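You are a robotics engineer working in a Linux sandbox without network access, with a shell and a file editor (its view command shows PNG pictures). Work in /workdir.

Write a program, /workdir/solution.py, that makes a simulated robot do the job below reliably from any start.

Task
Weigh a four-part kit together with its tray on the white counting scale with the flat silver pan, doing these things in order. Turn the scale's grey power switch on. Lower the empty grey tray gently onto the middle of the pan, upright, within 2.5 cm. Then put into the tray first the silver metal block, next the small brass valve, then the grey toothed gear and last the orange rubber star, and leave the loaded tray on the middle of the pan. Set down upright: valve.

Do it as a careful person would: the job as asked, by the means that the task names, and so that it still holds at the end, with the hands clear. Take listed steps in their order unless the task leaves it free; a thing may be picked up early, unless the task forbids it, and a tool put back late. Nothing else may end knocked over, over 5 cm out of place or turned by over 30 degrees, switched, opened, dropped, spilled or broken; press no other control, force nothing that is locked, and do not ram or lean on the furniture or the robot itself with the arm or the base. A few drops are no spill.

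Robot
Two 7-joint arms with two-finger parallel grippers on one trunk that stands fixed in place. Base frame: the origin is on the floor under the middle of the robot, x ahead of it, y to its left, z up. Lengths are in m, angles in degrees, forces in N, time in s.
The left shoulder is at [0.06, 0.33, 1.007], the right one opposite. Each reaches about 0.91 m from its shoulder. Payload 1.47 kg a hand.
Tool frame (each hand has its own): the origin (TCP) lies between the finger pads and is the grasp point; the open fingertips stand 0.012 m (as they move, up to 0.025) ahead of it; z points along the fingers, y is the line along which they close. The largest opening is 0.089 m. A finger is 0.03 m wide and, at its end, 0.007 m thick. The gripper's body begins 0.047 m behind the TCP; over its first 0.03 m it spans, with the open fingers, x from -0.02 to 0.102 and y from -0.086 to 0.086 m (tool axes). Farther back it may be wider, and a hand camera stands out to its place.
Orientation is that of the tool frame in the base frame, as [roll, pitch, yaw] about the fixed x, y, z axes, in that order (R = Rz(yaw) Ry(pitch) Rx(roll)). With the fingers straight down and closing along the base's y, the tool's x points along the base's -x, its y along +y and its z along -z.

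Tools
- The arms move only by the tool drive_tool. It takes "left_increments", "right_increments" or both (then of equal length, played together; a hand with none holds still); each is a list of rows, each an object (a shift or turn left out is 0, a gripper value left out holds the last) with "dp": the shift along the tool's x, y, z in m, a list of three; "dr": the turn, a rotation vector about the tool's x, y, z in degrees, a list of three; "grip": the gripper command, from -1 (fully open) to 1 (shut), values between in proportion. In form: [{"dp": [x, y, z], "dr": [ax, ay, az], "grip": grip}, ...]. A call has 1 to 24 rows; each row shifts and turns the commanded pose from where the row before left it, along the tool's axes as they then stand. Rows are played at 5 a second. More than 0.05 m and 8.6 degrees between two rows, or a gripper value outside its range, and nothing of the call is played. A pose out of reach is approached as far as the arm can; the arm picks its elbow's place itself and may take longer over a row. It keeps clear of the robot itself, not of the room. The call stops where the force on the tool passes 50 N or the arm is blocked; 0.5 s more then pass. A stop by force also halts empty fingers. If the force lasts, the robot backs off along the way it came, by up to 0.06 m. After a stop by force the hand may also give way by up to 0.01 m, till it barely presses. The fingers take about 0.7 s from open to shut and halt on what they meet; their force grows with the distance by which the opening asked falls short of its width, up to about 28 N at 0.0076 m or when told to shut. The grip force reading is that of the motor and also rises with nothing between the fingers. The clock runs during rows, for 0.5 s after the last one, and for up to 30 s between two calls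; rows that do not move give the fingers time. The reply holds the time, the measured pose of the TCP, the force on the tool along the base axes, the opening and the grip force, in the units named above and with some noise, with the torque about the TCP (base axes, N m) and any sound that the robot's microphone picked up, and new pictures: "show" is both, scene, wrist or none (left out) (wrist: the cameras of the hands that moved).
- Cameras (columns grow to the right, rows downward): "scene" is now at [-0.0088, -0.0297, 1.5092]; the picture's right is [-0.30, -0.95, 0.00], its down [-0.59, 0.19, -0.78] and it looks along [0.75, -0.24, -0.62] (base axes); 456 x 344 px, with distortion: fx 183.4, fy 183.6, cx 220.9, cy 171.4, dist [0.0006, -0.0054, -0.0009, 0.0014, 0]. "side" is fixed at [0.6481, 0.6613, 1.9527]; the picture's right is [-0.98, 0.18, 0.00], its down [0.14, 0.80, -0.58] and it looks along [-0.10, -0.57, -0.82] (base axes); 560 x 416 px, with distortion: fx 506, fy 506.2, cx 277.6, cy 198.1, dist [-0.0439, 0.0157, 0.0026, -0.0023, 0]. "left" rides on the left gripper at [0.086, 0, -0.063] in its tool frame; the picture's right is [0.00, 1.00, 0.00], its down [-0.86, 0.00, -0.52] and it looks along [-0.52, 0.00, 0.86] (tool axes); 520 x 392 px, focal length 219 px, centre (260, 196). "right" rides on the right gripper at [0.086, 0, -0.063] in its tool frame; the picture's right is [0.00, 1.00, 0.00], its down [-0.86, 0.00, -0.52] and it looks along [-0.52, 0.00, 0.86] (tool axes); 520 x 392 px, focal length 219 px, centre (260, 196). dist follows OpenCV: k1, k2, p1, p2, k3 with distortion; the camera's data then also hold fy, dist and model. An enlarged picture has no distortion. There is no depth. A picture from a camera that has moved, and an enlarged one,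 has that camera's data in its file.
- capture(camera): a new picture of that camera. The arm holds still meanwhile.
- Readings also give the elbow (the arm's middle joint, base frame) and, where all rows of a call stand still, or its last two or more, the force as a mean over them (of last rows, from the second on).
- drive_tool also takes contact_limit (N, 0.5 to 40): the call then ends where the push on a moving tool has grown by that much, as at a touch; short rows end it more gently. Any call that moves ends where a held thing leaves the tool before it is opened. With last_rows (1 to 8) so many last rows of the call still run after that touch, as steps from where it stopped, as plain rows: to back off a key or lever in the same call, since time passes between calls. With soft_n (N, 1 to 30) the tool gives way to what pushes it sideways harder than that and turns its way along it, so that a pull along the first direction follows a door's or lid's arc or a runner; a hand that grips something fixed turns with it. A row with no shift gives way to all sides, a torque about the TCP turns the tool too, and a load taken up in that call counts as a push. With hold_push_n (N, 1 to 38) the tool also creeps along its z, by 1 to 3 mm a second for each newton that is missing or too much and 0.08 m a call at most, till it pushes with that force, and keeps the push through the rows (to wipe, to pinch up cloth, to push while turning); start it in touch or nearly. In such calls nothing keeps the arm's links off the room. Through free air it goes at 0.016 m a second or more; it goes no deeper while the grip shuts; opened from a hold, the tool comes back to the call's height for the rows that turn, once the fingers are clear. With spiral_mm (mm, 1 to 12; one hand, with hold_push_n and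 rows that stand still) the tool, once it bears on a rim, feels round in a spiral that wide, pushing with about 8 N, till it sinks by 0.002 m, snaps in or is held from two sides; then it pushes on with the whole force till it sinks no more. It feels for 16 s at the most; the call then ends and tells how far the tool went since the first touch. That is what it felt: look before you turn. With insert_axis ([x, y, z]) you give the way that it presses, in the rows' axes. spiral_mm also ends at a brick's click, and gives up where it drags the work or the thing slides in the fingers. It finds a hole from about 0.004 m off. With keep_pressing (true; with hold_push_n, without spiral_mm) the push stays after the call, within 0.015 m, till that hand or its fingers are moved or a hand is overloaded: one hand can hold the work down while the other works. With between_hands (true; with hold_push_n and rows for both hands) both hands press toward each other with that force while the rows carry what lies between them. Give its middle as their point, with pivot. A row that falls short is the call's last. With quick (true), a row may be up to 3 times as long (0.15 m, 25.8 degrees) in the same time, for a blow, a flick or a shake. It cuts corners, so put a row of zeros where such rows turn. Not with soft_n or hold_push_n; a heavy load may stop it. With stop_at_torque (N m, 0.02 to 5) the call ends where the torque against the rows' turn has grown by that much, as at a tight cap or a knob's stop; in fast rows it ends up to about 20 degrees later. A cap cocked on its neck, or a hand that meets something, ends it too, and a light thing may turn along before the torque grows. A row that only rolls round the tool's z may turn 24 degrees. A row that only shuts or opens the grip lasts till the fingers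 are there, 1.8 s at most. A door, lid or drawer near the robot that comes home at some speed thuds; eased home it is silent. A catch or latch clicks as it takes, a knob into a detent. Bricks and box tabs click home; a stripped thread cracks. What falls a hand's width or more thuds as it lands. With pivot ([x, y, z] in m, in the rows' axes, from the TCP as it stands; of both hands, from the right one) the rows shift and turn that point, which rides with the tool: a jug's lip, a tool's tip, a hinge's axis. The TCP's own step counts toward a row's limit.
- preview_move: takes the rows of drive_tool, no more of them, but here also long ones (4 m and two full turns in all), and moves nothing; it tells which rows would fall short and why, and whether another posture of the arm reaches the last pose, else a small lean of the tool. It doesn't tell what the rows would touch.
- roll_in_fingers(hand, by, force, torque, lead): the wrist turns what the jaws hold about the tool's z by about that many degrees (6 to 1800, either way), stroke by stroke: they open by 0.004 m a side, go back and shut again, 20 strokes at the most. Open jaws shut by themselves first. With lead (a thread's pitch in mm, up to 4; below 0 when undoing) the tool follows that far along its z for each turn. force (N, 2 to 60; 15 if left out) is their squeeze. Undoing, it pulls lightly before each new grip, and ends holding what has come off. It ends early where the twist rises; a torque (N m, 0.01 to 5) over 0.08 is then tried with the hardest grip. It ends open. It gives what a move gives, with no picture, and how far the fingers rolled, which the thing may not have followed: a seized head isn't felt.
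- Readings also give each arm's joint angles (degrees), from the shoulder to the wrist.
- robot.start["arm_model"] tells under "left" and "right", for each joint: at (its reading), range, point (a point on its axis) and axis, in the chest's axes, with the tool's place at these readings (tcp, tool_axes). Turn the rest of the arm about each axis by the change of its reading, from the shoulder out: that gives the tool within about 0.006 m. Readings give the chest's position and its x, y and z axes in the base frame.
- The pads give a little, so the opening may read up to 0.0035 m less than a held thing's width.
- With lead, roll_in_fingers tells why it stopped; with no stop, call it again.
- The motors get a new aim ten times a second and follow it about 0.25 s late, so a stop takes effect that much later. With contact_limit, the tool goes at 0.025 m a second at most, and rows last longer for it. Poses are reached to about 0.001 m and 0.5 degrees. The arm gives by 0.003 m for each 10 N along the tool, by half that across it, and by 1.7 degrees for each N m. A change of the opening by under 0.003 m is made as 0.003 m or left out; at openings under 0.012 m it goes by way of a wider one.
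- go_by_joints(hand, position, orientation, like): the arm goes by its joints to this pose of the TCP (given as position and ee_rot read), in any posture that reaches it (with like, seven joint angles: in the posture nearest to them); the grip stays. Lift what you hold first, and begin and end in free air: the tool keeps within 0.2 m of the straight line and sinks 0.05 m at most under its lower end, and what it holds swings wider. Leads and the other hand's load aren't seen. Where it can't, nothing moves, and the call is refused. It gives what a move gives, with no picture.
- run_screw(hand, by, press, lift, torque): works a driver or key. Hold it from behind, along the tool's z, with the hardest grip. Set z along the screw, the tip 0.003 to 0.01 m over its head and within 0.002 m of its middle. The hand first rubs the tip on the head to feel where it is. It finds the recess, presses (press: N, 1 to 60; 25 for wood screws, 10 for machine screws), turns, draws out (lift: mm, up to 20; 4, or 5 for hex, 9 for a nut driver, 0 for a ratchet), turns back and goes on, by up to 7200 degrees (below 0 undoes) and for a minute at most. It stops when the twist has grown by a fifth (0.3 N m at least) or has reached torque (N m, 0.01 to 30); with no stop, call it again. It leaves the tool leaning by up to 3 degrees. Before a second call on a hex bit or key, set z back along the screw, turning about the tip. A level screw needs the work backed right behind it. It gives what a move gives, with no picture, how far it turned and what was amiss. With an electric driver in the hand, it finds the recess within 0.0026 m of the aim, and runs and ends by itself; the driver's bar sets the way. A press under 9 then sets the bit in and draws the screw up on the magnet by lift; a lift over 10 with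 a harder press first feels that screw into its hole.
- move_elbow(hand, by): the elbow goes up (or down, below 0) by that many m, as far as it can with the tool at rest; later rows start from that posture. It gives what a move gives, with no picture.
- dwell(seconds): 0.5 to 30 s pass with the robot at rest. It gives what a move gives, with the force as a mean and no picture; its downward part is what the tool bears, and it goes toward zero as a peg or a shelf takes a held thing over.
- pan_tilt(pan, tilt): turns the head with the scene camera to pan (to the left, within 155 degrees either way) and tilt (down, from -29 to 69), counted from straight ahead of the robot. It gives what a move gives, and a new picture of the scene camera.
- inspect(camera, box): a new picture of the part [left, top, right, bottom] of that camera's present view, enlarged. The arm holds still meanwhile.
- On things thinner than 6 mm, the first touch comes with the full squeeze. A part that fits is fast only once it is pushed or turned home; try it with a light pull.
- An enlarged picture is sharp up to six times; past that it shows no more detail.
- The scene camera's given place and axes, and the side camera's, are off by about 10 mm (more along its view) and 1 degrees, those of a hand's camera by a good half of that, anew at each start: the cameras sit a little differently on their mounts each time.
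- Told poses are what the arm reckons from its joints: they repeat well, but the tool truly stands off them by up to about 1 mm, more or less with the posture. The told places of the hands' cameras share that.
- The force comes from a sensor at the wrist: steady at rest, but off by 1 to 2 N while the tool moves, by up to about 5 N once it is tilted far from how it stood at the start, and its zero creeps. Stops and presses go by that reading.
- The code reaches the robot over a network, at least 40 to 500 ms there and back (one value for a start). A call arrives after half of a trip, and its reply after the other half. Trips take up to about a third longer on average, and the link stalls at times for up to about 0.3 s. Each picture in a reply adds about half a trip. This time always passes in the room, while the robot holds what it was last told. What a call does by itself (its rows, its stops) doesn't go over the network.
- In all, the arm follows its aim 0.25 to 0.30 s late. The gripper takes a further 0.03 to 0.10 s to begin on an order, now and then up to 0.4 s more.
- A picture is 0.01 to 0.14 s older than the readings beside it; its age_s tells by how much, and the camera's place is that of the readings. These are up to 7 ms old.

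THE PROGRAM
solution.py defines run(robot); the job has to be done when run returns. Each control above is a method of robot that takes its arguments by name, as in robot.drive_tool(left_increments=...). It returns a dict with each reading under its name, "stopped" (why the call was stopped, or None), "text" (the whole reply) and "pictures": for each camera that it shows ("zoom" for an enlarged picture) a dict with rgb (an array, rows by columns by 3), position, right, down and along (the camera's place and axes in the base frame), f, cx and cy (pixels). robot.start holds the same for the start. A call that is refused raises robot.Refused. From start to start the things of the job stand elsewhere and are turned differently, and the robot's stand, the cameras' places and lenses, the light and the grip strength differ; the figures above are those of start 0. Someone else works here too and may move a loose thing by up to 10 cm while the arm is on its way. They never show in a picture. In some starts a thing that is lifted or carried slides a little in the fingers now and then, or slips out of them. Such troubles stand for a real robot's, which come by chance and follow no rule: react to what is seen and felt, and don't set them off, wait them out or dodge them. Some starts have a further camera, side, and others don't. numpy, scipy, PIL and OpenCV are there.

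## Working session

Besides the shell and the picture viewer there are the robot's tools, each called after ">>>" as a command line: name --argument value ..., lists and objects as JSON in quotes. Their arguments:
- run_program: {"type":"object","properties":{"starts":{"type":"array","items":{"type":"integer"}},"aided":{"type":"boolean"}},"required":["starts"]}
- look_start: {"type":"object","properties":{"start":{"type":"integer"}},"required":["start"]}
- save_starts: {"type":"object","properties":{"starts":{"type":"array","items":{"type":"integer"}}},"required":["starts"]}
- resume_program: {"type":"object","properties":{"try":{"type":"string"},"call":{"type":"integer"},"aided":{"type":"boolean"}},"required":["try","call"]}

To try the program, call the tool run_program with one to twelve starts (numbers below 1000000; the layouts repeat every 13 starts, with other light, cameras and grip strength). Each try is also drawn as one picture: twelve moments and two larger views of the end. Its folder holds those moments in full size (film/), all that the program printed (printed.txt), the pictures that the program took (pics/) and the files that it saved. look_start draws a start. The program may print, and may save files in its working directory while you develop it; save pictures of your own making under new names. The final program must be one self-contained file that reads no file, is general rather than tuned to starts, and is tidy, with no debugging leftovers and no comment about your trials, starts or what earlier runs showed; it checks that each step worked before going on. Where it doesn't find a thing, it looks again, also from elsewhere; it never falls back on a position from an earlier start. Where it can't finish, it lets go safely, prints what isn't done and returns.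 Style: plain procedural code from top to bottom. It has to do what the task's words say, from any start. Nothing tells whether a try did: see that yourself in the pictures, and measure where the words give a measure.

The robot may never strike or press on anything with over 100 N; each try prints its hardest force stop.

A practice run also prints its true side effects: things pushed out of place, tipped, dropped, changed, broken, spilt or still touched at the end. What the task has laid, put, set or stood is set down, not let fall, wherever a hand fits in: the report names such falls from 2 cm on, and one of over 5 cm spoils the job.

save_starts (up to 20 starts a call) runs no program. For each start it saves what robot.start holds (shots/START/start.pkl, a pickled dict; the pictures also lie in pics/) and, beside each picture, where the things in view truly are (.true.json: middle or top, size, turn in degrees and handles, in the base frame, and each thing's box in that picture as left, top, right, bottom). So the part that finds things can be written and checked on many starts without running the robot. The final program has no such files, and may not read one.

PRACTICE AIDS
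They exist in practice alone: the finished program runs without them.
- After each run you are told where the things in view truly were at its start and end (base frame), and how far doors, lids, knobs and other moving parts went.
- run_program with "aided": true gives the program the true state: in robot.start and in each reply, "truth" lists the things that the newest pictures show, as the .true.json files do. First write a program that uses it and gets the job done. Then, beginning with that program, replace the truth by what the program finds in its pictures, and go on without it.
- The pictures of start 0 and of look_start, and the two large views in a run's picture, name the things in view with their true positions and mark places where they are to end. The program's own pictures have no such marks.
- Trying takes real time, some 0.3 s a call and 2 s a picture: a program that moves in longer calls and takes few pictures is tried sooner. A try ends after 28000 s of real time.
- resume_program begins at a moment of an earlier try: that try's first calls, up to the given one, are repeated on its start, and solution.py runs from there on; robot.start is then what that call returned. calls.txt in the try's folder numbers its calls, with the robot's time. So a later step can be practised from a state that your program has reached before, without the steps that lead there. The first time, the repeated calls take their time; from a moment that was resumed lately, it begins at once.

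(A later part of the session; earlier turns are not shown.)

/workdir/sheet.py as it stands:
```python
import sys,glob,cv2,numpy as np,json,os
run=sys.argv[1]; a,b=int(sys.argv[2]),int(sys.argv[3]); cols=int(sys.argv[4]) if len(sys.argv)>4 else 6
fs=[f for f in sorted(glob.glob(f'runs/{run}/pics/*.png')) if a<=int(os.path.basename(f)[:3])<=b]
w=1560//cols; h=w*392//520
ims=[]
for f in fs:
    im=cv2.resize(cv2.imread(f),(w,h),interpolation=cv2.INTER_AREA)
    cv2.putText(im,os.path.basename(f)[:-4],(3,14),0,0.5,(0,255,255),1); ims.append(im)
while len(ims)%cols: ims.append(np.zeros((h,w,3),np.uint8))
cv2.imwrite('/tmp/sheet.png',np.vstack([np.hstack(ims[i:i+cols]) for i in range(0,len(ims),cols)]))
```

>>> run_program --starts '[312,413,514,615,716,817,918,1019,2120,3221,4322,5423]' --aided false

```text
start 312: the program ran to its end; ended at 843 s after 427 calls; force stops 0; side effects: hard gear tipped; hardened pump gear was let fall 3 cm into its place; picture: runs/041_start312/film.png
truly, at the start (base frame, m): counting scale power switch middle [0.526, 0.003, 0.843], turned to 0.0 degrees (shut 0.0, open 90.0); counting tray middle [0.533, -0.415, 0.82], turned -90.0 degrees; scale pan top [0.68, -0.1, 0.926], turned -90.0 degrees; valve block middle [0.722, 0.265, 0.822], turned 153.0 degrees; counting tray top [0.533, -0.415, 0.804], turned -90.0 degrees; poppet valve middle [0.749, 0.143, 0.82], turned -168.0 degrees; hardened pump gear middle [0.621, 0.274, 0.809], turned 180.0 degrees; coupling spider middle [0.517, 0.237, 0.807], turned 91.0 degrees; counting scale sample button middle [0.529, -0.155, 0.84], slid to -0.0 (shut 0.0, open 0.004); counting scale tare button middle [0.529, -0.095, 0.84], slid to -0.0 (shut 0.0, open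 0.004); scale pan middle [0.68, -0.1, 0.921], slid to -0.0 (shut 0.0, open 0.005)
truly, at the end (base frame, m): counting scale power switch middle [0.526, 0.004, 0.843], turned to 90.0 degrees (shut 0.0, open 90.0); counting tray middle [0.68, -0.098, 0.945], turned 0.0 degrees; scale pan top [0.68, -0.1, 0.925], turned -90.0 degrees; valve block middle [0.707, -0.126, 0.952], turned 75.0 degrees; counting tray top [0.68, -0.098, 0.929], turned 0.0 degrees; poppet valve middle [0.721, -0.046, 0.949], turned -33.0 degrees; hardened pump gear middle [0.648, 0.02, 0.955], turned 168.0 degrees; coupling spider middle [0.517, 0.237, 0.807], turned 91.0 degrees; length gauge probe middle [0.7, -0.82, 1.099], slid to 0.0 (shut 0.0, open 0.08)
truly, parts that move: counting scale power switch turns from 0 (shut) to 90 (open) degrees: 0 at the start, 0 to 90 on the way, 90 at the end; counting scale sample button slides from 0 (shut) to 4 (open) mm: -0 at the start, -0 to -0 on the way, -0 at the end; counting scale tare button slides from 0 (shut) to 4 (open) mm: -0 at the start, -0 to -0 on the way, -0 at the end; scale pan slides from 0 (shut) to 5 (open) mm: -0 at the start, -0 to 0.5 on the way, 0.5 at the end; air decay tester sealing pad slides from 0 (shut) to 80 (open) mm: 0 at the start, 0 to 0 on the way, 0 at the end; length gauge power switch turns from 0 (shut) to 90 (open) degrees: 0 at the start, 0 to 0 on the way, 0 at the end; length gauge probe slides from 0 (shut) to 80 (open) mm: 0 at the start, 0 to 0 on the way, 0 at the end; poppet stem slides from 0 (shut) to 8 (open) mm: -0 at the start, -0 to 8 on the way, -0 at the end
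the valve slipped out
the gear slipped out
Stopped: the gear was not found. Not done: gear, star.

start 413: the program ran to its end; ended at 518 s after 256 calls; force stops 0; side effects: none; picture: runs/041_start413/film.png
truly, at the start (base frame, m): counting scale power switch middle [0.476, 0.003, 0.843], turned to 0.0 degrees (shut 0.0, open 90.0); counting tray middle [0.593, -0.342, 0.82], turned -90.0 degrees; scale pan top [0.63, -0.1, 0.926], turned -90.0 degrees; valve block middle [0.508, 0.327, 0.822], turned -143.0 degrees; counting tray top [0.593, -0.342, 0.804], turned -90.0 degrees; poppet valve middle [0.628, 0.102, 0.82], turned 87.0 degrees; hardened pump gear middle [0.412, 0.26, 0.809], turned 90.0 degrees; coupling spider middle [0.468, 0.157, 0.807], turned -9.0 degrees; counting scale sample button middle [0.479, -0.155, 0.84], slid to -0.0 (shut 0.0, open 0.004); counting scale tare button middle [0.479, -0.095, 0.84], slid to -0.0 (shut 0.0, open 0.004); poppet stem middle [0.628, 0.102, 0.854], slid to -0.0 (shut 0.0, open 0.008); scale pan middle [0.63, -0.1, 0.921], slid to -0.0 (shut 0.0, open 0.005)
truly, at the end (base frame, m): counting scale power switch middle [0.476, 0.004, 0.843], turned to 90.0 degrees (shut 0.0, open 90.0); counting tray middle [0.629, -0.103, 0.945], turned -1.0 degrees; scale pan top [0.63, -0.1, 0.925], turned -90.0 degrees; valve block middle [0.656, -0.145, 0.952], turned 179.0 degrees; counting tray top [0.629, -0.103, 0.929], turned -1.0 degrees; poppet valve middle [0.667, -0.055, 0.949], turned 163.0 degrees; hardened pump gear middle [0.603, -0.072, 0.938], turned 61.0 degrees; coupling spider middle [0.589, -0.152, 0.936], turned 4.0 degrees; length gauge probe middle [0.65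, -0.82, 1.099], slid to 0.0 (shut 0.0, open 0.08); air decay tester sealing pad middle [0.67, 0.56, 1.06], slid to 0.0 (shut 0.0, open 0.08)
truly, parts that move: counting scale power switch turns from 0 (shut) to 90 (open) degrees: 0 at the start, 0 to 90 on the way, 90 at the end; counting scale sample button slides from 0 (shut) to 4 (open) mm: -0 at the start, -0 to -0 on the way, -0 at the end; counting scale tare button slides from 0 (shut) to 4 (open) mm: -0 at the start, -0 to -0 on the way, -0 at the end; poppet stem slides from 0 (shut) to 8 (open) mm: -0 at the start, -0 to -0 on the way, -0 at the end; scale pan slides from 0 (shut) to 5 (open) mm: -0 at the start, -0 to 0.6 on the way, 0.5 at the end; air decay tester sealing pad slides from 0 (shut) to 80 (open) mm: 0 at the start, 0 to 0 on the way, 0 at the end; length gauge power switch turns from 0 (shut) to 90 (open) degrees: 0 at the start, 0 to 0 on the way, 0 at the end; length gauge probe slides from 0 (shut) to 80 (open) mm: 0 at the start, 0 to 0 on the way, 0 at the end
Done: the scale is on and the loaded tray is on the middle of its pan.

start 514: the program ran to its end; ended at 600 s after 309 calls; force stops 0; side effects: none; picture: runs/041_start514/film.png
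truly, at the start (base frame, m): counting scale power switch middle [0.326, -0.147, 0.843], turned to 0.0 degrees (shut 0.0, open 90.0); counting tray middle [0.381, -0.561, 0.82], turned -90.0 degrees; scale pan top [0.48, -0.25, 0.926], turned -90.0 degrees; valve block middle [0.55, 0.173, 0.822], turned -140.0 degrees; counting tray top [0.381, -0.561, 0.804], turned -90.0 degrees; poppet valve middle [0.31, -0.21, 0.82], turned 45.0 degrees; hardened pump gear middle [0.376, -0.057, 0.809], turned -48.0 degrees; coupling spider middle [0.371, 0.14, 0.807], turned -131.0 degrees; scale pan middle [0.48, -0.25, 0.921], slid to -0.0 (shut 0.0, open 0.005); poppet stem middle [0.31, -0.21, 0.854], slid to -0.0 (shut 0.0, open 0.008); counting scale tare button middle [0.329, -0.245, 0.84], slid to -0.0 (shut 0.0, open 0.004); counting scale sample button middle [0.329, -0.305, 0.84], slid to -0.0 (shut 0.0, open 0.004); silencer middle [0.61, 0.011, 0.827], turned 90.0 degrees
truly, at the end (base frame, m): counting scale power switch middle [0.326, -0.146, 0.843], turned to 90.0 degrees (shut 0.0, open 90.0); counting tray middle [0.48, -0.249, 0.945], turned 0.0 degrees; scale pan top [0.48, -0.25, 0.925], turned -90.0 degrees; valve block middle [0.51, -0.289, 0.952], turned 180.0 degrees; counting tray top [0.48, -0.249, 0.929], turned 0.0 degrees; poppet valve middle [0.527, -0.204, 0.949], turned 29.0 degrees; hardened pump gear middle [0.457, -0.217, 0.938], turned -162.0 degrees; coupling spider middle [0.442, -0.293, 0.936], turned -149.0 degrees; length gauge probe middle [0.5, -0.97, 1.099], slid to 0.0 (shut 0.0, open 0.08)
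truly, parts that move: counting scale power switch turns from 0 (shut) to 90 (open) degrees: 0 at the start, 0 to 90 on the way, 90 at the end; scale pan slides from 0 (shut) to 5 (open) mm: -0 at the start, -0 to 0.5 on the way, 0.5 at the end; poppet stem slides from 0 (shut) to 8 (open) mm: -0 at the start, -0 to -0 on the way, -0 at the end; counting scale tare button slides from 0 (shut) to 4 (open) mm: -0 at the start, -0 to -0 on the way, -0 at the end; counting scale sample button slides from 0 (shut) to 4 (open) mm: -0 at the start, -0 to -0 on the way, -0 at the end; air decay tester test button slides from 0 (shut) to 4 (open) mm: -0 at the start, -0 to -0 on the way, -0 at the end; length gauge power switch turns from 0 (shut) to 90 (open) degrees: 0 at the start, 0 to 0 on the way, 0 at the end; coils drawer slides from 0 (shut) to 359 (open) mm: 0 at the start, 0 to 0 on the way, 0 at the end
Done: the scale is on and the loaded tray is on the middle of its pan.

start 615: the program ran to its end; ended at 736 s after 388 calls; force stops 0; side effects: none; picture: runs/041_start615/film.png
truly, at the start (base frame, m): counting scale power switch middle [0.476, 0.053, 0.843], turned to 0.0 degrees (shut 0.0, open 90.0); counting tray middle [0.502, -0.303, 0.82], turned -90.0 degrees; scale pan top [0.63, -0.05, 0.926], turned -90.0 degrees; valve block middle [0.712, 0.172, 0.822], turned -100.0 degrees; counting tray top [0.502, -0.303, 0.804], turned -90.0 degrees; poppet valve middle [0.66, 0.285, 0.82], turned 120.0 degrees; hardened pump gear middle [0.481, 0.576, 0.809], turned -101.0 degrees; coupling spider middle [0.612, 0.165, 0.807], turned -47.0 degrees; counting scale sample button middle [0.479, -0.105, 0.84], slid to -0.0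 (shut 0.0, open 0.004); counting scale tare button middle [0.479, -0.045, 0.84], slid to -0.0 (shut 0.0, open 0.004); scale pan middle [0.63, -0.05, 0.921], slid to -0.0 (shut 0.0, open 0.005)
truly, at the end (base frame, m): counting scale power switch middle [0.476, 0.054, 0.843], turned to 89.9 degrees (shut 0.0, open 90.0); counting tray middle [0.628, -0.049, 0.945], turned 0.0 degrees; scale pan top [0.63, -0.05, 0.925], turned -90.0 degrees; valve block middle [0.656, -0.089, 0.952], turned 0.0 degrees; counting tray top [0.628, -0.049, 0.929], turned 0.0 degrees; poppet valve middle [0.669, -0.001, 0.949], turned 127.0 degrees; hardened pump gear middle [0.604, -0.008, 0.938], turned -123.0 degrees; coupling spider middle [0.587, -0.089, 0.936], turned 6.0 degrees; length gauge probe middle [0.65, -0.77, 1.099], slid to 0.0 (shut 0.0, open 0.08); air decay tester sealing pad middle [0.67, 0.61, 1.06], slid to 0.0 (shut 0.0, open 0.08)
truly, parts that move: counting scale power switch turns from 0 (shut) to 90 (open) degrees: 0 at the start, 0 to 89.9 on the way, 89.9 at the end; counting scale sample button slides from 0 (shut) to 4 (open) mm: -0 at the start, -0 to -0 on the way, -0 at the end; counting scale tare button slides from 0 (shut) to 4 (open) mm: -0 at the start, -0 to -0 on the way, -0 at the end; scale pan slides from 0 (shut) to 5 (open) mm: -0 at the start, -0 to 0.5 on the way, 0.5 at the end; air decay tester sealing pad slides from 0 (shut) to 80 (open) mm: 0 at the start, 0 to 0 on the way, 0 at the end; length gauge power switch turns from 0 (shut) to 90 (open) degrees: 0 at the start, 0 to 0 on the way, 0 at the end; coils drawer slides from 0 (shut) to 359 (open) mm: 0 at the start, 0 to 0 on the way, 0 at the end; poppet stem slides from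 0 (shut) to 8 (open) mm: -0 at the start, -0 to -0 on the way, -0 at the end
the tray could not be gripped where it was
the tray slipped out
the gear slipped out
the gear slipped out
Done: the scale is on and the loaded tray is on the middle of its pan.

start 716: the program ran to its end; ended at 489 s after 263 calls; force stops 0; side effects: none; picture: runs/041_start716/film.png
truly, at the start (base frame, m): counting scale power switch middle [0.576, 0.053, 0.843], turned to 0.0 degrees (shut 0.0, open 90.0); counting tray middle [0.811, -0.376, 0.82], turned -90.0 degrees; scale pan top [0.73, -0.05, 0.926], turned -90.0 degrees; valve block middle [0.753, 0.212, 0.822], turned 131.0 degrees; counting tray top [0.811, -0.376, 0.804], turned -90.0 degrees; poppet valve middle [0.52, -0.055, 0.82], turned -162.0 degrees; hardened pump gear middle [0.601, 0.375, 0.809], turned 7.0 degrees; coupling spider middle [0.528, 0.295, 0.807], turned -154.0 degrees; poppet stem middle [0.52, -0.055, 0.854], slid to -0.0 (shut 0.0, open 0.008); counting scale sample button middle [0.579, -0.105, 0.84], slid to -0.0 (shut 0.0, open 0.004); counting scale tare button middle [0.579, -0.045, 0.84], slid to -0.0 (shut 0.0, open 0.004)
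truly, at the end (base frame, m): counting scale power switch middle [0.576, 0.054, 0.843], turned to 90.0 degrees (shut 0.0, open 90.0); counting tray middle [0.732, -0.049, 0.945], turned 0.0 degrees; scale pan top [0.73, -0.05, 0.925], turned -90.0 degrees; valve block middle [0.752, -0.088, 0.952], turned 136.0 degrees; counting tray top [0.732, -0.049, 0.929], turned 0.0 degrees; poppet valve middle [0.775, 0.001, 0.949], turned 145.0 degrees; hardened pump gear middle [0.705, -0.017, 0.938], turned -17.0 degrees; coupling spider middle [0.688, -0.096, 0.936], turned 165.0 degrees
truly, parts that move: counting scale power switch turns from 0 (shut) to 90 (open) degrees: 0 at the start, 0 to 90 on the way, 90 at the end; poppet stem slides from 0 (shut) to 8 (open) mm: -0 at the start, -0 to -0 on the way, -0 at the end; counting scale sample button slides from 0 (shut) to 4 (open) mm: -0 at the start, -0 to -0 on the way, -0 at the end; counting scale tare button slides from 0 (shut) to 4 (open) mm: -0 at the start, -0 to -0 on the way, -0 at the end; scale pan slides from 0 (shut) to 5 (open) mm: -0 at the start, -0 to 0.5 on the way, 0.5 at the end; length gauge power switch turns from 0 (shut) to 90 (open) degrees: 0 at the start, 0 to 0 on the way, 0 at the end; length gauge probe slides from 0 (shut) to 80 (open) mm: 0 at the start, 0 to 0 on the way, 0 at the end; coils drawer slides from 0 (shut) to 359 (open) mm: 0 at the start, 0 to 0 on the way, 0 at the end
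Done: the scale is on and the loaded tray is on the middle of its pan.

start 817: the program ran to its end; ended at 673 s after 345 calls; force stops 0; side effects: none; picture: runs/041_start817/film.png
truly, at the start (base frame, m): counting scale power switch middle [0.444, -0.37, 0.843], turned to 0.0 degrees (shut 0.0, open 90.0); counting tray middle [0.381, -0.791, 0.82], turned -135.0 degrees; scale pan top [0.481, -0.552, 0.926], turned -135.0 degrees; valve block middle [0.682, -0.144, 0.822], turned -115.0 degrees; counting tray top [0.381, -0.791, 0.804], turned -135.0 degrees; poppet valve middle [0.503, -0.313, 0.82], turned 58.0 degrees; hardened pump gear middle [0.784, -0.019, 0.809], turned 135.0 degrees; coupling spider middle [0.626, -0.352, 0.807], turned 96.0 degrees; scale pan middle [0.481, -0.552, 0.921], slid to -0.0 (shut 0.0, open 0.005); counting scale sample button middle [0.335, -0.484, 0.84], slid to -0.0 (shut 0.0, open 0.004); counting scale tare button middle [0.377, -0.441, 0.84], slid to -0.0 (shut 0.0, open 0.004); poppet stem middle [0.503, -0.313, 0.854], slid to -0.0 (shut 0.0, open 0.008)
truly, at the end (base frame, m): counting scale power switch middle [0.445, -0.369, 0.843], turned to 90.0 degrees (shut 0.0, open 90.0); counting tray middle [0.48, -0.552, 0.945], turned -45.0 degrees; scale pan top [0.481, -0.552, 0.925], turned -135.0 degrees; valve block middle [0.473, -0.602, 0.952], turned 135.0 degrees; counting tray top [0.48, -0.552, 0.929], turned -45.0 degrees; poppet valve middle [0.543, -0.552, 0.949], turned -38.0 degrees; hardened pump gear middle [0.484, -0.51, 0.938], turned 68.0 degrees; coupling spider middle [0.422, -0.556, 0.936], turned 123.0 degrees; poppet stem middle [0.543, -0.552, 0.983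], slid to -0.0 (shut 0.0, open 0.008)
truly, parts that move: counting scale power switch turns from 0 (shut) to 90 (open) degrees: 0 at the start, 0 to 90 on the way, 90 at the end; scale pan slides from 0 (shut) to 5 (open) mm: -0 at the start, -0 to 0.5 on the way, 0.5 at the end; counting scale sample button slides from 0 (shut) to 4 (open) mm: -0 at the start, -0 to -0 on the way, -0 at the end; counting scale tare button slides from 0 (shut) to 4 (open) mm: -0 at the start, -0 to -0 on the way, -0 at the end; poppet stem slides from 0 (shut) to 8 (open) mm: -0 at the start, -0 to -0 on the way, -0 at the end; length gauge power switch turns from 0 (shut) to 90 (open) degrees: 0 at the start, 0 to 0 on the way, 0 at the end; coils drawer slides from 0 (shut) to 359 (open) mm: 0 at the start, 0 to 0 on the way, 0 at the end; air decay tester sealing pad slides from 0 (shut) to 80 (open) mm: 0 at the start, 0 to 0 on the way, 0 at the end
the valve could not be gripped where it was
the gear slipped out
Done: the scale is on and the loaded tray is on the middle of its pan.

start 918: the program ran to its end; ended at 560 s after 267 calls; force stops 0; side effects: none; picture: runs/041_start918/film.png
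truly, at the start (base frame, m): counting scale power switch middle [0.476, 0.053, 0.843], turned to 0.0 degrees (shut 0.0, open 90.0); counting tray middle [0.646, -0.292, 0.82], turned -90.0 degrees; scale pan top [0.63, -0.05, 0.926], turned -90.0 degrees; valve block middle [0.482, 0.473, 0.822], turned -146.0 degrees; counting tray top [0.646, -0.292, 0.804], turned -90.0 degrees; poppet valve middle [0.542, 0.143, 0.82], turned 70.0 degrees; hardened pump gear middle [0.655, 0.262, 0.809], turned -170.0 degrees; coupling spider middle [0.565, 0.294, 0.807], turned 165.0 degrees; counting scale sample button middle [0.479, -0.105, 0.84], slid to -0.0 (shut 0.0, open 0.004); counting scale tare button middle [0.479, -0.045, 0.84], slid to -0.0 (shut 0.0, open 0.004); poppet stem middle [0.542, 0.143, 0.854], slid to -0.0 (shut 0.0, open 0.008); scale pan middle [0.63, -0.05, 0.921], slid to -0.0 (shut 0.0, open 0.005)
truly, at the end (base frame, m): counting scale power switch middle [0.476, 0.053, 0.843], turned to 90.0 degrees (shut 0.0, open 90.0); counting tray middle [0.628, -0.05, 0.945], turned 0.0 degrees; scale pan top [0.63, -0.05, 0.925], turned -90.0 degrees; valve block middle [0.655, -0.091, 0.952], turned -179.0 degrees; counting tray top [0.628, -0.05, 0.929], turned 0.0 degrees; poppet valve middle [0.671, -0.007, 0.949], turned 157.0 degrees; hardened pump gear middle [0.599, -0.019, 0.938], turned -177.0 degrees; coupling spider middle [0.588, -0.096, 0.936], turned 176.0 degrees; length gauge probe middle [0.65, -0.77, 1.099], slid to 0.0 (shut 0.0, open 0.08); air decay tester sealing pad middle [0.67, 0.61, 1.06], slid to 0.0 (shut 0.0, open 0.08)
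truly, parts that move: counting scale power switch turns from 0 (shut) to 90 (open) degrees: 0 at the start, 0 to 90 on the way, 90 at the end; counting scale sample button slides from 0 (shut) to 4 (open) mm: -0 at the start, -0 to -0 on the way, -0 at the end; counting scale tare button slides from 0 (shut) to 4 (open) mm: -0 at the start, -0 to -0 on the way, -0 at the end; poppet stem slides from 0 (shut) to 8 (open) mm: -0 at the start, -0 to -0 on the way, -0 at the end; scale pan slides from 0 (shut) to 5 (open) mm: -0 at the start, -0 to 0.5 on the way, 0.5 at the end; air decay tester sealing pad slides from 0 (shut) to 80 (open) mm: 0 at the start, 0 to 0 on the way, 0 at the end; length gauge power switch turns from 0 (shut) to 90 (open) degrees: 0 at the start, 0 to 0 on the way, 0 at the end; length gauge probe slides from 0 (shut) to 80 (open) mm: 0 at the start, 0 to 0 on the way, 0 at the end
Done: the scale is on and the loaded tray is on the middle of its pan.

start 1019: the program ran to its end; ended at 570 s after 298 calls; force stops 0; side effects: none; picture: runs/041_start1019/film.png
truly, at the start (base frame, m): counting scale power switch middle [0.526, 0.053, 0.843], turned to 0.0 degrees (shut 0.0, open 90.0); counting tray middle [0.742, -0.388, 0.82], turned -90.0 degrees; scale pan top [0.68, -0.05, 0.926], turned -90.0 degrees; valve block middle [0.524, 0.148, 0.822], turned -127.0 degrees; counting tray top [0.742, -0.388, 0.804], turned -90.0 degrees; poppet valve middle [0.61, 0.165, 0.82], turned -53.0 degrees; hardened pump gear middle [0.465, 0.355, 0.809], turned -14.0 degrees; coupling spider middle [0.719, 0.21, 0.807], turned -109.0 degrees; counting scale sample button middle [0.529, -0.105, 0.84], slid to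 -0.0 (shut 0.0, open 0.004); counting scale tare button middle [0.529, -0.045, 0.84], slid to -0.0 (shut 0.0, open 0.004); poppet stem middle [0.61, 0.165, 0.854], slid to -0.0 (shut 0.0, open 0.008); scale pan middle [0.68, -0.05, 0.921], slid to -0.0 (shut 0.0, open 0.005)
truly, at the end (base frame, m): counting scale power switch middle [0.526, 0.054, 0.843], turned to 89.9 degrees (shut 0.0, open 90.0); counting tray middle [0.68, -0.048, 0.945], turned 1.0 degrees; scale pan top [0.68, -0.05, 0.925], turned -90.0 degrees; valve block middle [0.715, -0.08, 0.952], turned -89.0 degrees; counting tray top [0.68, -0.048, 0.929], turned 1.0 degrees; poppet valve middle [0.723, 0.0, 0.949], turned -5.0 degrees; hardened pump gear middle [0.651, -0.012, 0.938], turned -12.0 degrees; coupling spider middle [0.647, -0.091, 0.936], turned -128.0 degrees; length gauge probe middle [0.7, -0.77, 1.099], slid to 0.0 (shut 0.0, open 0.08)
truly, parts that move: counting scale power switch turns from 0 (shut) to 90 (open) degrees: 0 at the start, 0 to 89.9 on the way, 89.9 at the end; counting scale sample button slides from 0 (shut) to 4 (open) mm: -0 at the start, -0 to -0 on the way, -0 at the end; counting scale tare button slides from 0 (shut) to 4 (open) mm: -0 at the start, -0 to -0 on the way, -0 at the end; poppet stem slides from 0 (shut) to 8 (open) mm: -0 at the start, -0 to -0 on the way, -0 at the end; scale pan slides from 0 (shut) to 5 (open) mm: -0 at the start, -0 to 0.6 on the way, 0.5 at the end; air decay tester sealing pad slides from 0 (shut) to 80 (open) mm: 0 at the start, 0 to 0 on the way, 0 at the end; length gauge power switch turns from 0 (shut) to 90 (open) degrees: 0 at the start, 0 to 0 on the way, 0 at the end; length gauge probe slides from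 0 (shut) to 80 (open) mm: 0 at the start, 0 to 0 on the way, 0 at the end
the block slipped out
Done: the scale is on and the loaded tray is on the middle of its pan.

start 2120: the program ran to its end; ended at 462 s after 256 calls; force stops 0; side effects: none; picture: runs/041_start2120/film.png
truly, at the start (base frame, m): counting scale power switch middle [0.576, 0.053, 0.843], turned to 0.0 degrees (shut 0.0, open 90.0); counting tray middle [0.811, -0.376, 0.82], turned -90.0 degrees; scale pan top [0.73, -0.05, 0.926], turned -90.0 degrees; valve block middle [0.753, 0.212, 0.822], turned 131.0 degrees; counting tray top [0.811, -0.376, 0.804], turned -90.0 degrees; poppet valve middle [0.52, -0.055, 0.82], turned -162.0 degrees; hardened pump gear middle [0.601, 0.375, 0.809], turned 7.0 degrees; coupling spider middle [0.528, 0.295, 0.807], turned -154.0 degrees; poppet stem middle [0.52, -0.055, 0.854], slid to -0.0 (shut 0.0, open 0.008); counting scale sample button middle [0.579, -0.105, 0.84], slid to -0.0 (shut 0.0, open 0.004); counting scale tare button middle [0.579, -0.045, 0.84], slid to -0.0 (shut 0.0, open 0.004)
truly, at the end (base frame, m): counting scale power switch middle [0.576, 0.054, 0.843], turned to 90.0 degrees (shut 0.0, open 90.0); counting tray middle [0.73, -0.05, 0.945], turned 0.0 degrees; scale pan top [0.73, -0.05, 0.925], turned -90.0 degrees; valve block middle [0.754, -0.086, 0.952], turned 165.0 degrees; counting tray top [0.73, -0.05, 0.929], turned 0.0 degrees; poppet valve middle [0.766, -0.006, 0.949], turned 159.0 degrees; hardened pump gear middle [0.702, -0.018, 0.938], turned -18.0 degrees; coupling spider middle [0.685, -0.09, 0.936], turned 165.0 degrees
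truly, parts that move: counting scale power switch turns from 0 (shut) to 90 (open) degrees: 0 at the start, 0 to 90 on the way, 90 at the end; poppet stem slides from 0 (shut) to 8 (open) mm: -0 at the start, -0 to -0 on the way, -0 at the end; counting scale sample button slides from 0 (shut) to 4 (open) mm: -0 at the start, -0 to -0 on the way, -0 at the end; counting scale tare button slides from 0 (shut) to 4 (open) mm: -0 at the start, -0 to -0 on the way, -0 at the end; scale pan slides from 0 (shut) to 5 (open) mm: -0 at the start, -0 to 0.5 on the way, 0.5 at the end; length gauge power switch turns from 0 (shut) to 90 (open) degrees: 0 at the start, 0 to 0 on the way, 0 at the end; length gauge probe slides from 0 (shut) to 80 (open) mm: 0 at the start, 0 to 0 on the way, 0 at the end; coils drawer slides from 0 (shut) to 359 (open) mm: 0 at the start, 0 to 0 on the way, 0 at the end
Done: the scale is on and the loaded tray is on the middle of its pan.

start 3221: the program ran to its end; ended at 582 s after 292 calls; force stops 0; side effects: none; picture: runs/041_start3221/film.png
truly, at the start (base frame, m): counting scale power switch middle [0.476, 0.003, 0.843], turned to 0.0 degrees (shut 0.0, open 90.0); counting tray middle [0.593, -0.342, 0.82], turned -90.0 degrees; scale pan top [0.63, -0.1, 0.926], turned -90.0 degrees; valve block middle [0.508, 0.327, 0.822], turned -143.0 degrees; counting tray top [0.593, -0.342, 0.804], turned -90.0 degrees; poppet valve middle [0.628, 0.102, 0.82], turned 87.0 degrees; hardened pump gear middle [0.412, 0.26, 0.809], turned 90.0 degrees; coupling spider middle [0.468, 0.157, 0.807], turned -9.0 degrees; counting scale sample button middle [0.479, -0.155, 0.84], slid to -0.0 (shut 0.0, open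 0.004); counting scale tare button middle [0.479, -0.095, 0.84], slid to -0.0 (shut 0.0, open 0.004); scale pan middle [0.63, -0.1, 0.921], slid to -0.0 (shut 0.0, open 0.005); poppet stem middle [0.628, 0.102, 0.854], slid to -0.0 (shut 0.0, open 0.008)
truly, at the end (base frame, m): counting scale power switch middle [0.476, 0.004, 0.843], turned to 90.0 degrees (shut 0.0, open 90.0); counting tray middle [0.632, -0.099, 0.945], turned 0.0 degrees; scale pan top [0.63, -0.1, 0.925], turned -90.0 degrees; valve block middle [0.659, -0.137, 0.952], turned 179.0 degrees; counting tray top [0.632, -0.099, 0.929], turned 0.0 degrees; poppet valve middle [0.67, -0.049, 0.949], turned 165.0 degrees; hardened pump gear middle [0.602, -0.064, 0.938], turned 13.0 degrees; coupling spider middle [0.588, -0.14, 0.936], turned -10.0 degrees; length gauge probe middle [0.65, -0.82, 1.099], slid to 0.0 (shut 0.0, open 0.08); air decay tester sealing pad middle [0.67, 0.56, 1.06], slid to 0.0 (shut 0.0, open 0.08)
truly, parts that move: counting scale power switch turns from 0 (shut) to 90 (open) degrees: 0 at the start, 0 to 90 on the way, 90 at the end; counting scale sample button slides from 0 (shut) to 4 (open) mm: -0 at the start, -0 to -0 on the way, -0 at the end; counting scale tare button slides from 0 (shut) to 4 (open) mm: -0 at the start, -0 to -0 on the way, -0 at the end; scale pan slides from 0 (shut) to 5 (open) mm: -0 at the start, -0 to 0.5 on the way, 0.5 at the end; poppet stem slides from 0 (shut) to 8 (open) mm: -0 at the start, -0 to -0 on the way, -0 at the end; air decay tester sealing pad slides from 0 (shut) to 80 (open) mm: 0 at the start, 0 to 0 on the way, 0 at the end; length gauge power switch turns from 0 (shut) to 90 (open) degrees: 0 at the start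, 0 to 0 on the way, 0 at the end; length gauge probe slides from 0 (shut) to 80 (open) mm: 0 at the start, 0 to 0 on the way, 0 at the end
the gear could not be gripped where it was
Done: the scale is on and the loaded tray is on the middle of its pan.

start 4322: the program ran to its end; ended at 571 s after 276 calls; force stops 0; side effects: none; picture: runs/041_start4322/film.png
truly, at the start (base frame, m): counting scale power switch middle [0.444, -0.37, 0.843], turned to 0.0 degrees (shut 0.0, open 90.0); counting tray middle [0.324, -0.807, 0.82], turned -135.0 degrees; scale pan top [0.481, -0.552, 0.926], turned -135.0 degrees; valve block middle [0.779, -0.246, 0.822], turned -71.0 degrees; counting tray top [0.324, -0.807, 0.804], turned -135.0 degrees; poppet valve middle [0.553, -0.266, 0.82], turned -14.0 degrees; hardened pump gear middle [0.619, -0.108, 0.809], turned 138.0 degrees; coupling spider middle [0.672, -0.409, 0.807], turned -101.0 degrees; scale pan middle [0.481, -0.552, 0.921], slid to -0.0 (shut 0.0, open 0.005); counting scale tare button middle [0.377, -0.441, 0.84], slid to -0.0 (shut 0.0, open 0.004); counting scale sample button middle [0.335, -0.484, 0.84], slid to -0.0 (shut 0.0, open 0.004); poppet stem middle [0.553, -0.266, 0.854], slid to -0.0 (shut 0.0, open 0.008)
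truly, at the end (base frame, m): counting scale power switch middle [0.445, -0.369, 0.843], turned to 90.0 degrees (shut 0.0, open 90.0); counting tray middle [0.48, -0.552, 0.945], turned -45.0 degrees; scale pan top [0.481, -0.552, 0.925], turned -135.0 degrees; valve block middle [0.483, -0.6, 0.952], turned -135.0 degrees; counting tray top [0.48, -0.552, 0.929], turned -45.0 degrees; poppet valve middle [0.545, -0.547, 0.949], turned 2.0 degrees; hardened pump gear middle [0.486, -0.512, 0.938], turned 132.0 degrees; coupling spider middle [0.422, -0.554, 0.936], turned -74.0 degrees; poppet stem middle [0.545, -0.547, 0.983], slid to -0.0 (shut 0.0, open 0.008)
truly, parts that move: counting scale power switch turns from 0 (shut) to 90 (open) degrees: 0 at the start, 0 to 90 on the way, 90 at the end; scale pan slides from 0 (shut) to 5 (open) mm: -0 at the start, -0 to 0.5 on the way, 0.5 at the end; counting scale tare button slides from 0 (shut) to 4 (open) mm: -0 at the start, -0 to -0 on the way, -0 at the end; counting scale sample button slides from 0 (shut) to 4 (open) mm: -0 at the start, -0 to -0 on the way, -0 at the end; poppet stem slides from 0 (shut) to 8 (open) mm: -0 at the start, -0 to -0 on the way, -0 at the end; length gauge probe slides from 0 (shut) to 80 (open) mm: 0 at the start, 0 to 0 on the way, 0 at the end; length gauge power switch turns from 0 (shut) to 90 (open) degrees: 0 at the start, 0 to 0 on the way, 0 at the end; coils drawer slides from 0 (shut) to 359 (open) mm: 0 at the start, 0 to 0 on the way, 0 at the end
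the valve could not be gripped where it was
Done: the scale is on and the loaded tray is on the middle of its pan.

start 5423: the program ran to its end; ended at 581 s after 292 calls; force stops 0; side effects: none; picture: runs/041_start5423/film.png
truly, at the start (base frame, m): counting scale power switch middle [0.426, -0.147, 0.843], turned to 0.0 degrees (shut 0.0, open 90.0); counting tray middle [0.486, -0.548, 0.82], turned -90.0 degrees; scale pan top [0.58, -0.25, 0.926], turned -90.0 degrees; valve block middle [0.374, -0.051, 0.822], turned 60.0 degrees; counting tray top [0.486, -0.548, 0.804], turned -90.0 degrees; poppet valve middle [0.436, 0.21, 0.82], turned 98.0 degrees; hardened pump gear middle [0.39, 0.329, 0.809], turned 89.0 degrees; coupling spider middle [0.631, -0.051, 0.807], turned -54.0 degrees; counting scale sample button middle [0.429, -0.305, 0.84], slid to -0.0 (shut 0.0, open 0.004); scale pan middle [0.58, -0.25, 0.921], slid to -0.0 (shut 0.0, open 0.005); poppet stem middle [0.436, 0.21, 0.854], slid to -0.0 (shut 0.0, open 0.008); counting scale tare button middle [0.429, -0.245, 0.84], slid to -0.0 (shut 0.0, open 0.004)
truly, at the end (base frame, m): counting scale power switch middle [0.426, -0.147, 0.843], turned to 90.0 degrees (shut 0.0, open 90.0); counting tray middle [0.579, -0.251, 0.945], turned 0.0 degrees; scale pan top [0.58, -0.25, 0.925], turned -90.0 degrees; valve block middle [0.607, -0.292, 0.952], turned 0.0 degrees; counting tray top [0.579, -0.251, 0.929], turned 0.0 degrees; poppet valve middle [0.622, -0.207, 0.949], turned 116.0 degrees; hardened pump gear middle [0.552, -0.219, 0.938], turned 23.0 degrees; coupling spider middle [0.541, -0.299, 0.936], turned -134.0 degrees
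truly, parts that move: counting scale power switch turns from 0 (shut) to 90 (open) degrees: 0 at the start, 0 to 90 on the way, 90 at the end; counting scale sample button slides from 0 (shut) to 4 (open) mm: -0 at the start, -0 to -0 on the way, -0 at the end; scale pan slides from 0 (shut) to 5 (open) mm: -0 at the start, -0 to 0.5 on the way, 0.5 at the end; poppet stem slides from 0 (shut) to 8 (open) mm: -0 at the start, -0 to -0 on the way, -0 at the end; counting scale tare button slides from 0 (shut) to 4 (open) mm: -0 at the start, -0 to -0 on the way, -0 at the end; air decay tester sealing pad slides from 0 (shut) to 80 (open) mm: 0 at the start, 0 to 0 on the way, 0 at the end; length gauge power switch turns from 0 (shut) to 90 (open) degrees: 0 at the start, 0 to 0 on the way, 0 at the end; length gauge probe slides from 0 (shut) to 80 (open) mm: 0 at the start, 0 to 0 on the way, 0 at the end
Done: the scale is on and the loaded tray is on the middle of its pan.
```

```bash
cd /workdir && ls runs/041_start312/pics | grep png | tr '\n' ' '; python3 sheet.py 041_start312 290 999 6
```

```text
000_left.png 000_right.png 000_scene.png 000_side.png 009_right.png 014_right.png 019_right.png 024_right.png 036_right.png 046_left.png 051_left.png 056_left.png 061_left.png 066_left.png 097_right.png 104_right.png 108_right.png 126_right.png 131_right.png 135_right.png 146_left.png 150_left.png 155_left.png 171_right.png 175_right.png 180_right.png 191_left.png 194_left.png 207_left.png 211_left.png 217_left.png 228_left.png 245_left.png 249_left.png 254_left.png 265_left.png 284_left.png 288_left.png 293_left.png 305_right.png 308_right.png 312_right.png 324_right.png 328_right.png 332_right.png 342_left.png 345_left.png 358_left.png 362_left.png 366_left.png 371_left.png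 375_left.png 381_left.png 389_right.png 393_right.png 397_right.png 403_right.png 407_right.png 412_right.png 418_right.png 422_right.png 427_right.png 434_left.png 439_left.png 444_left.png 449_left.png 453_left.png 457_left.png 463_left.png 467_left.png 471_left.png 
```

View /tmp/sheet.png

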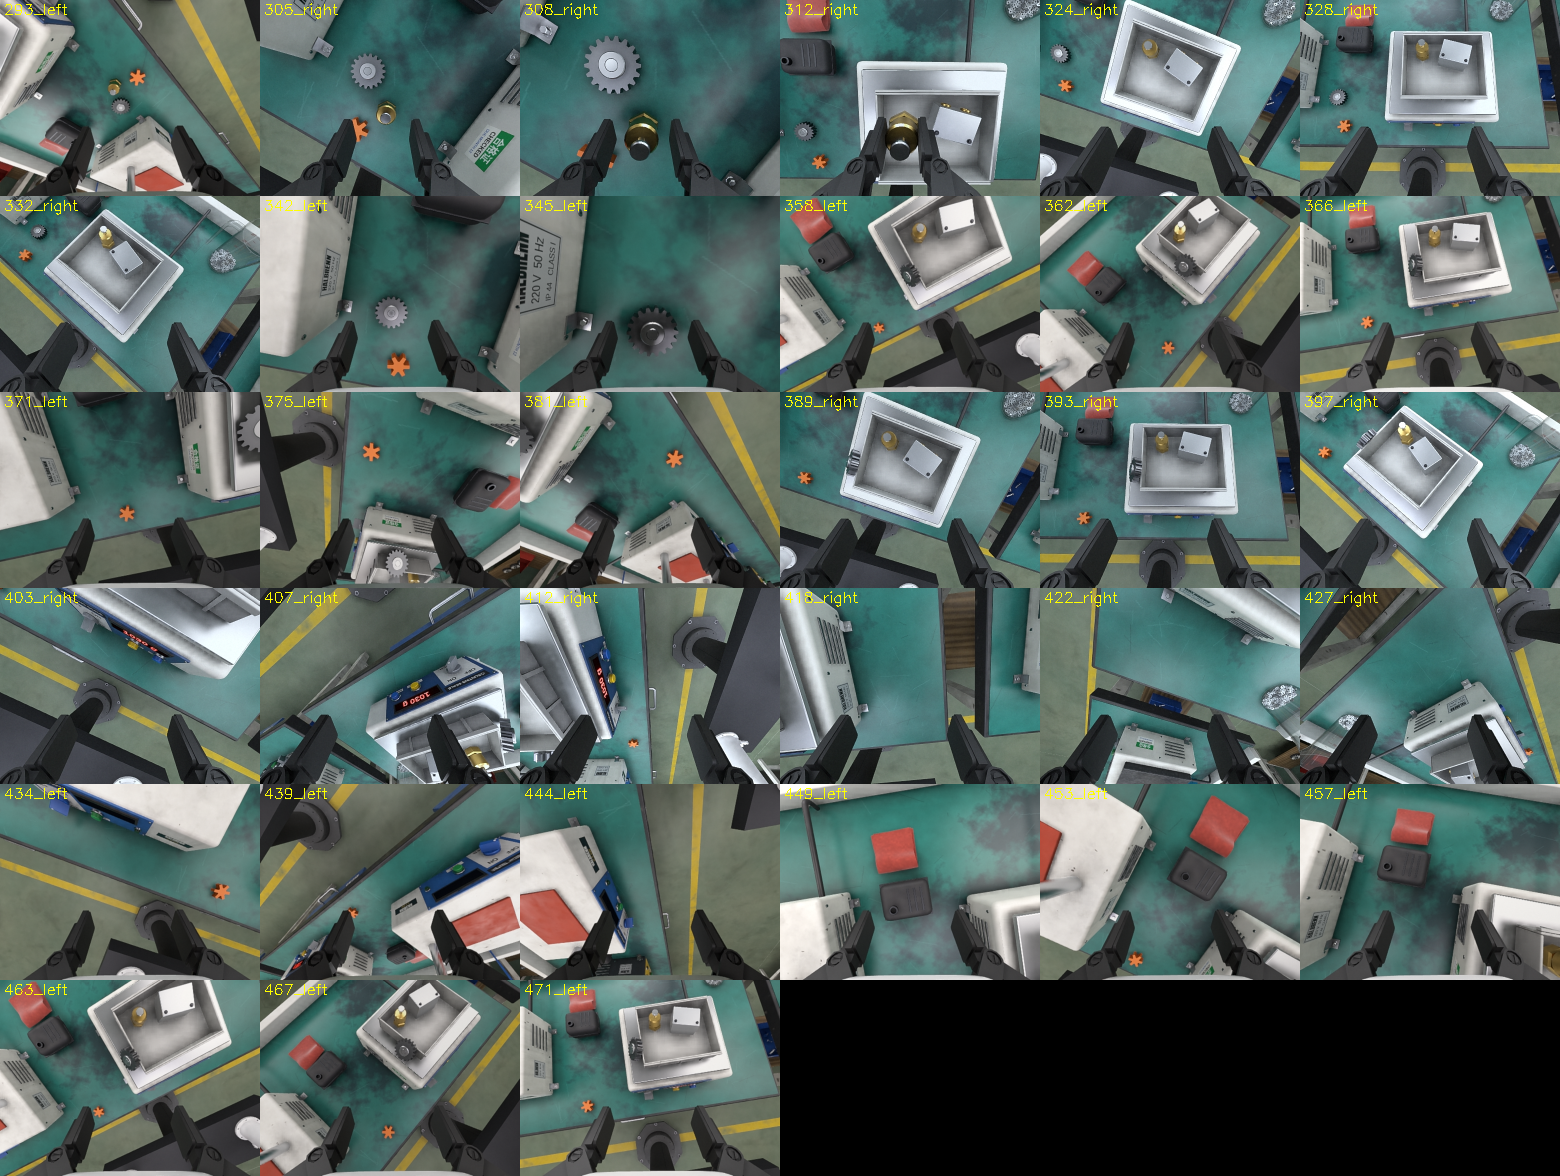

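```bash
cd /workdir; grep -l "slipped" runs/0*/dev.txt runs/0*/printed.txt 2>/dev/null | while read f; do echo $f $(grep -h "slipped" $f | awk '{print $2}' | tr '\n' ' '); done | cut -c6-70 | tr '\n' ';'; cat runs/041_start312/pics/463_left.json
```

```text
009_start3/dev.txt valve;009_start5/dev.txt star;014_start3/dev.txt block block;015_start1/dev.txt block;015_start11/dev.txt gear;015_start5/dev.txt block star;017_start1/dev.txt block gear;017_start3/dev.txt gear;019_start34/dev.txt gear;019_start35/dev.txt star;020_start26/dev.txt block valve;020_start31/dev.txt block;020_start33/dev.txt valve;020_start37/dev.txt block valve gear;021_start31/dev.txt gear;025_start39/dev.txt block valve valve gear;025_start41/dev.txt block tray valve valve gear star;025_start43/dev.txt block valve star;025_start45/dev.txt block valve valve valve;027_start101/dev.txt gear;027_start103/dev.txt valve valve;027_start107/dev.txt gear;028_start111/dev.txt valve gear;029_start117/dev.txt valve valve;029_start118/dev.txt valve valve;029_start119/dev.txt valve valve valve valve valve valve;029_start120/dev.txt valve valve valve valve valve;029_start121/dev.txt valve valve valve valve valve valve valve;029_start122/dev.txt valve valve valve valve;029_start123/dev.txt tray valve valve valve valve;029_start125/dev.txt valve valve valve valve;029_start126/dev.txt valve valve valve valve;029_start127/dev.txt valve valve valve valve valve valve;030_start109/dev.txt star;036_start141/dev.txt gear gear;038_start156/dev.txt star;038_start159/dev.txt block block valve;038_start168/dev.txt gear star;039_start300/printed.txt block;039_start301/printed.txt gear;039_start305/printed.txt gear;041_start1019/printed.txt block;041_start312/printed.txt valve gear;041_start615/printed.txt tray gear gear;041_start817/printed.txt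 gear;{"position": [0.6456, 0.0155, 1.2143], "right": [-0.4743, -0.8803, 0.0014], "down": [-0.8635, 0.4656, 0.1939], "along": [-0.1713, 0.0907, -0.981], "f": 219.4, "cx": 260.0, "cy": 196.0, "age_s": 0.024}
```

```bash
cd /workdir && cat dev_sc.py; sed -n '305,330p' runs/041_start312/calls.txt | tr '\n' ';'
```

```text
# ---- dev scenario: take up the state of an earlier try and arrange a part
import json
SC=SCENARIO
def topple(robot,name,yaw,h=.044):
    p=world[name];d=turn('z',yaw)@(1,0,0);hand=min(HANDS,key=lambda k:np.linalg.norm(p.at-SHOULDER[k]));make_way_for(robot,hand)
    ty=min((yaw+90,yaw-90),key=lambda a:abs(wrap(a-heading(p.at-SHOULDER[hand]))))
    g=(p.at-.032*d+(h+.02)*UP,tool_axes(ty,5));set_fingers(robot,hand,0.004)
    drive(robot,hand,way_to(hand,(g[0]+.05*UP,g[1]))+[g],.02);shift(robot,hand,.036*d,.004);withdraw(robot,hand,.004)
def run(robot):
    now.update(SC['arm']);now.update(robot.start);eat(robot.start)
    mounts.update({k:np.array(v) for k,v in SC['mounts'].items()});world.update({k:Place(v[0],np.array(v[1]),v[2]) for k,v in SC['world'].items()});set_down.update(SC['done'])
    try:
        exec(SC['do'])
        load_scale(robot);print('Done')
    except Trouble as t: print('Stopped',t)
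    finally: pickle.dump(dict(log=LOG,mounts=mounts),open('log.pkl','wb'))
305 597.6 s drive_tool;306 602.4 s drive_tool;307 604.8 s drive_tool;308 606.4 s drive_tool;309 607.6 s drive_tool;310 608.8 s drive_tool;311 609.9 s move_elbow;312 610.9 s drive_tool;313 611.1 s preview_move;314 613.3 s drive_tool;315 613.4 s capture;316 614.3 s move_elbow;317 614.5 s preview_move;318 616.7 s drive_tool;319 616.8 s capture;320 617.7 s move_elbow;321 617.9 s preview_move;322 620.9 s drive_tool;323 621.0 s capture;324 622.5 s move_elbow;325 630.7 s drive_tool;326 630.9 s preview_move;327 633.9 s drive_tool;328 633.9 s capture;329 634.9 s move_elbow;330 635.0 s preview_move;
```

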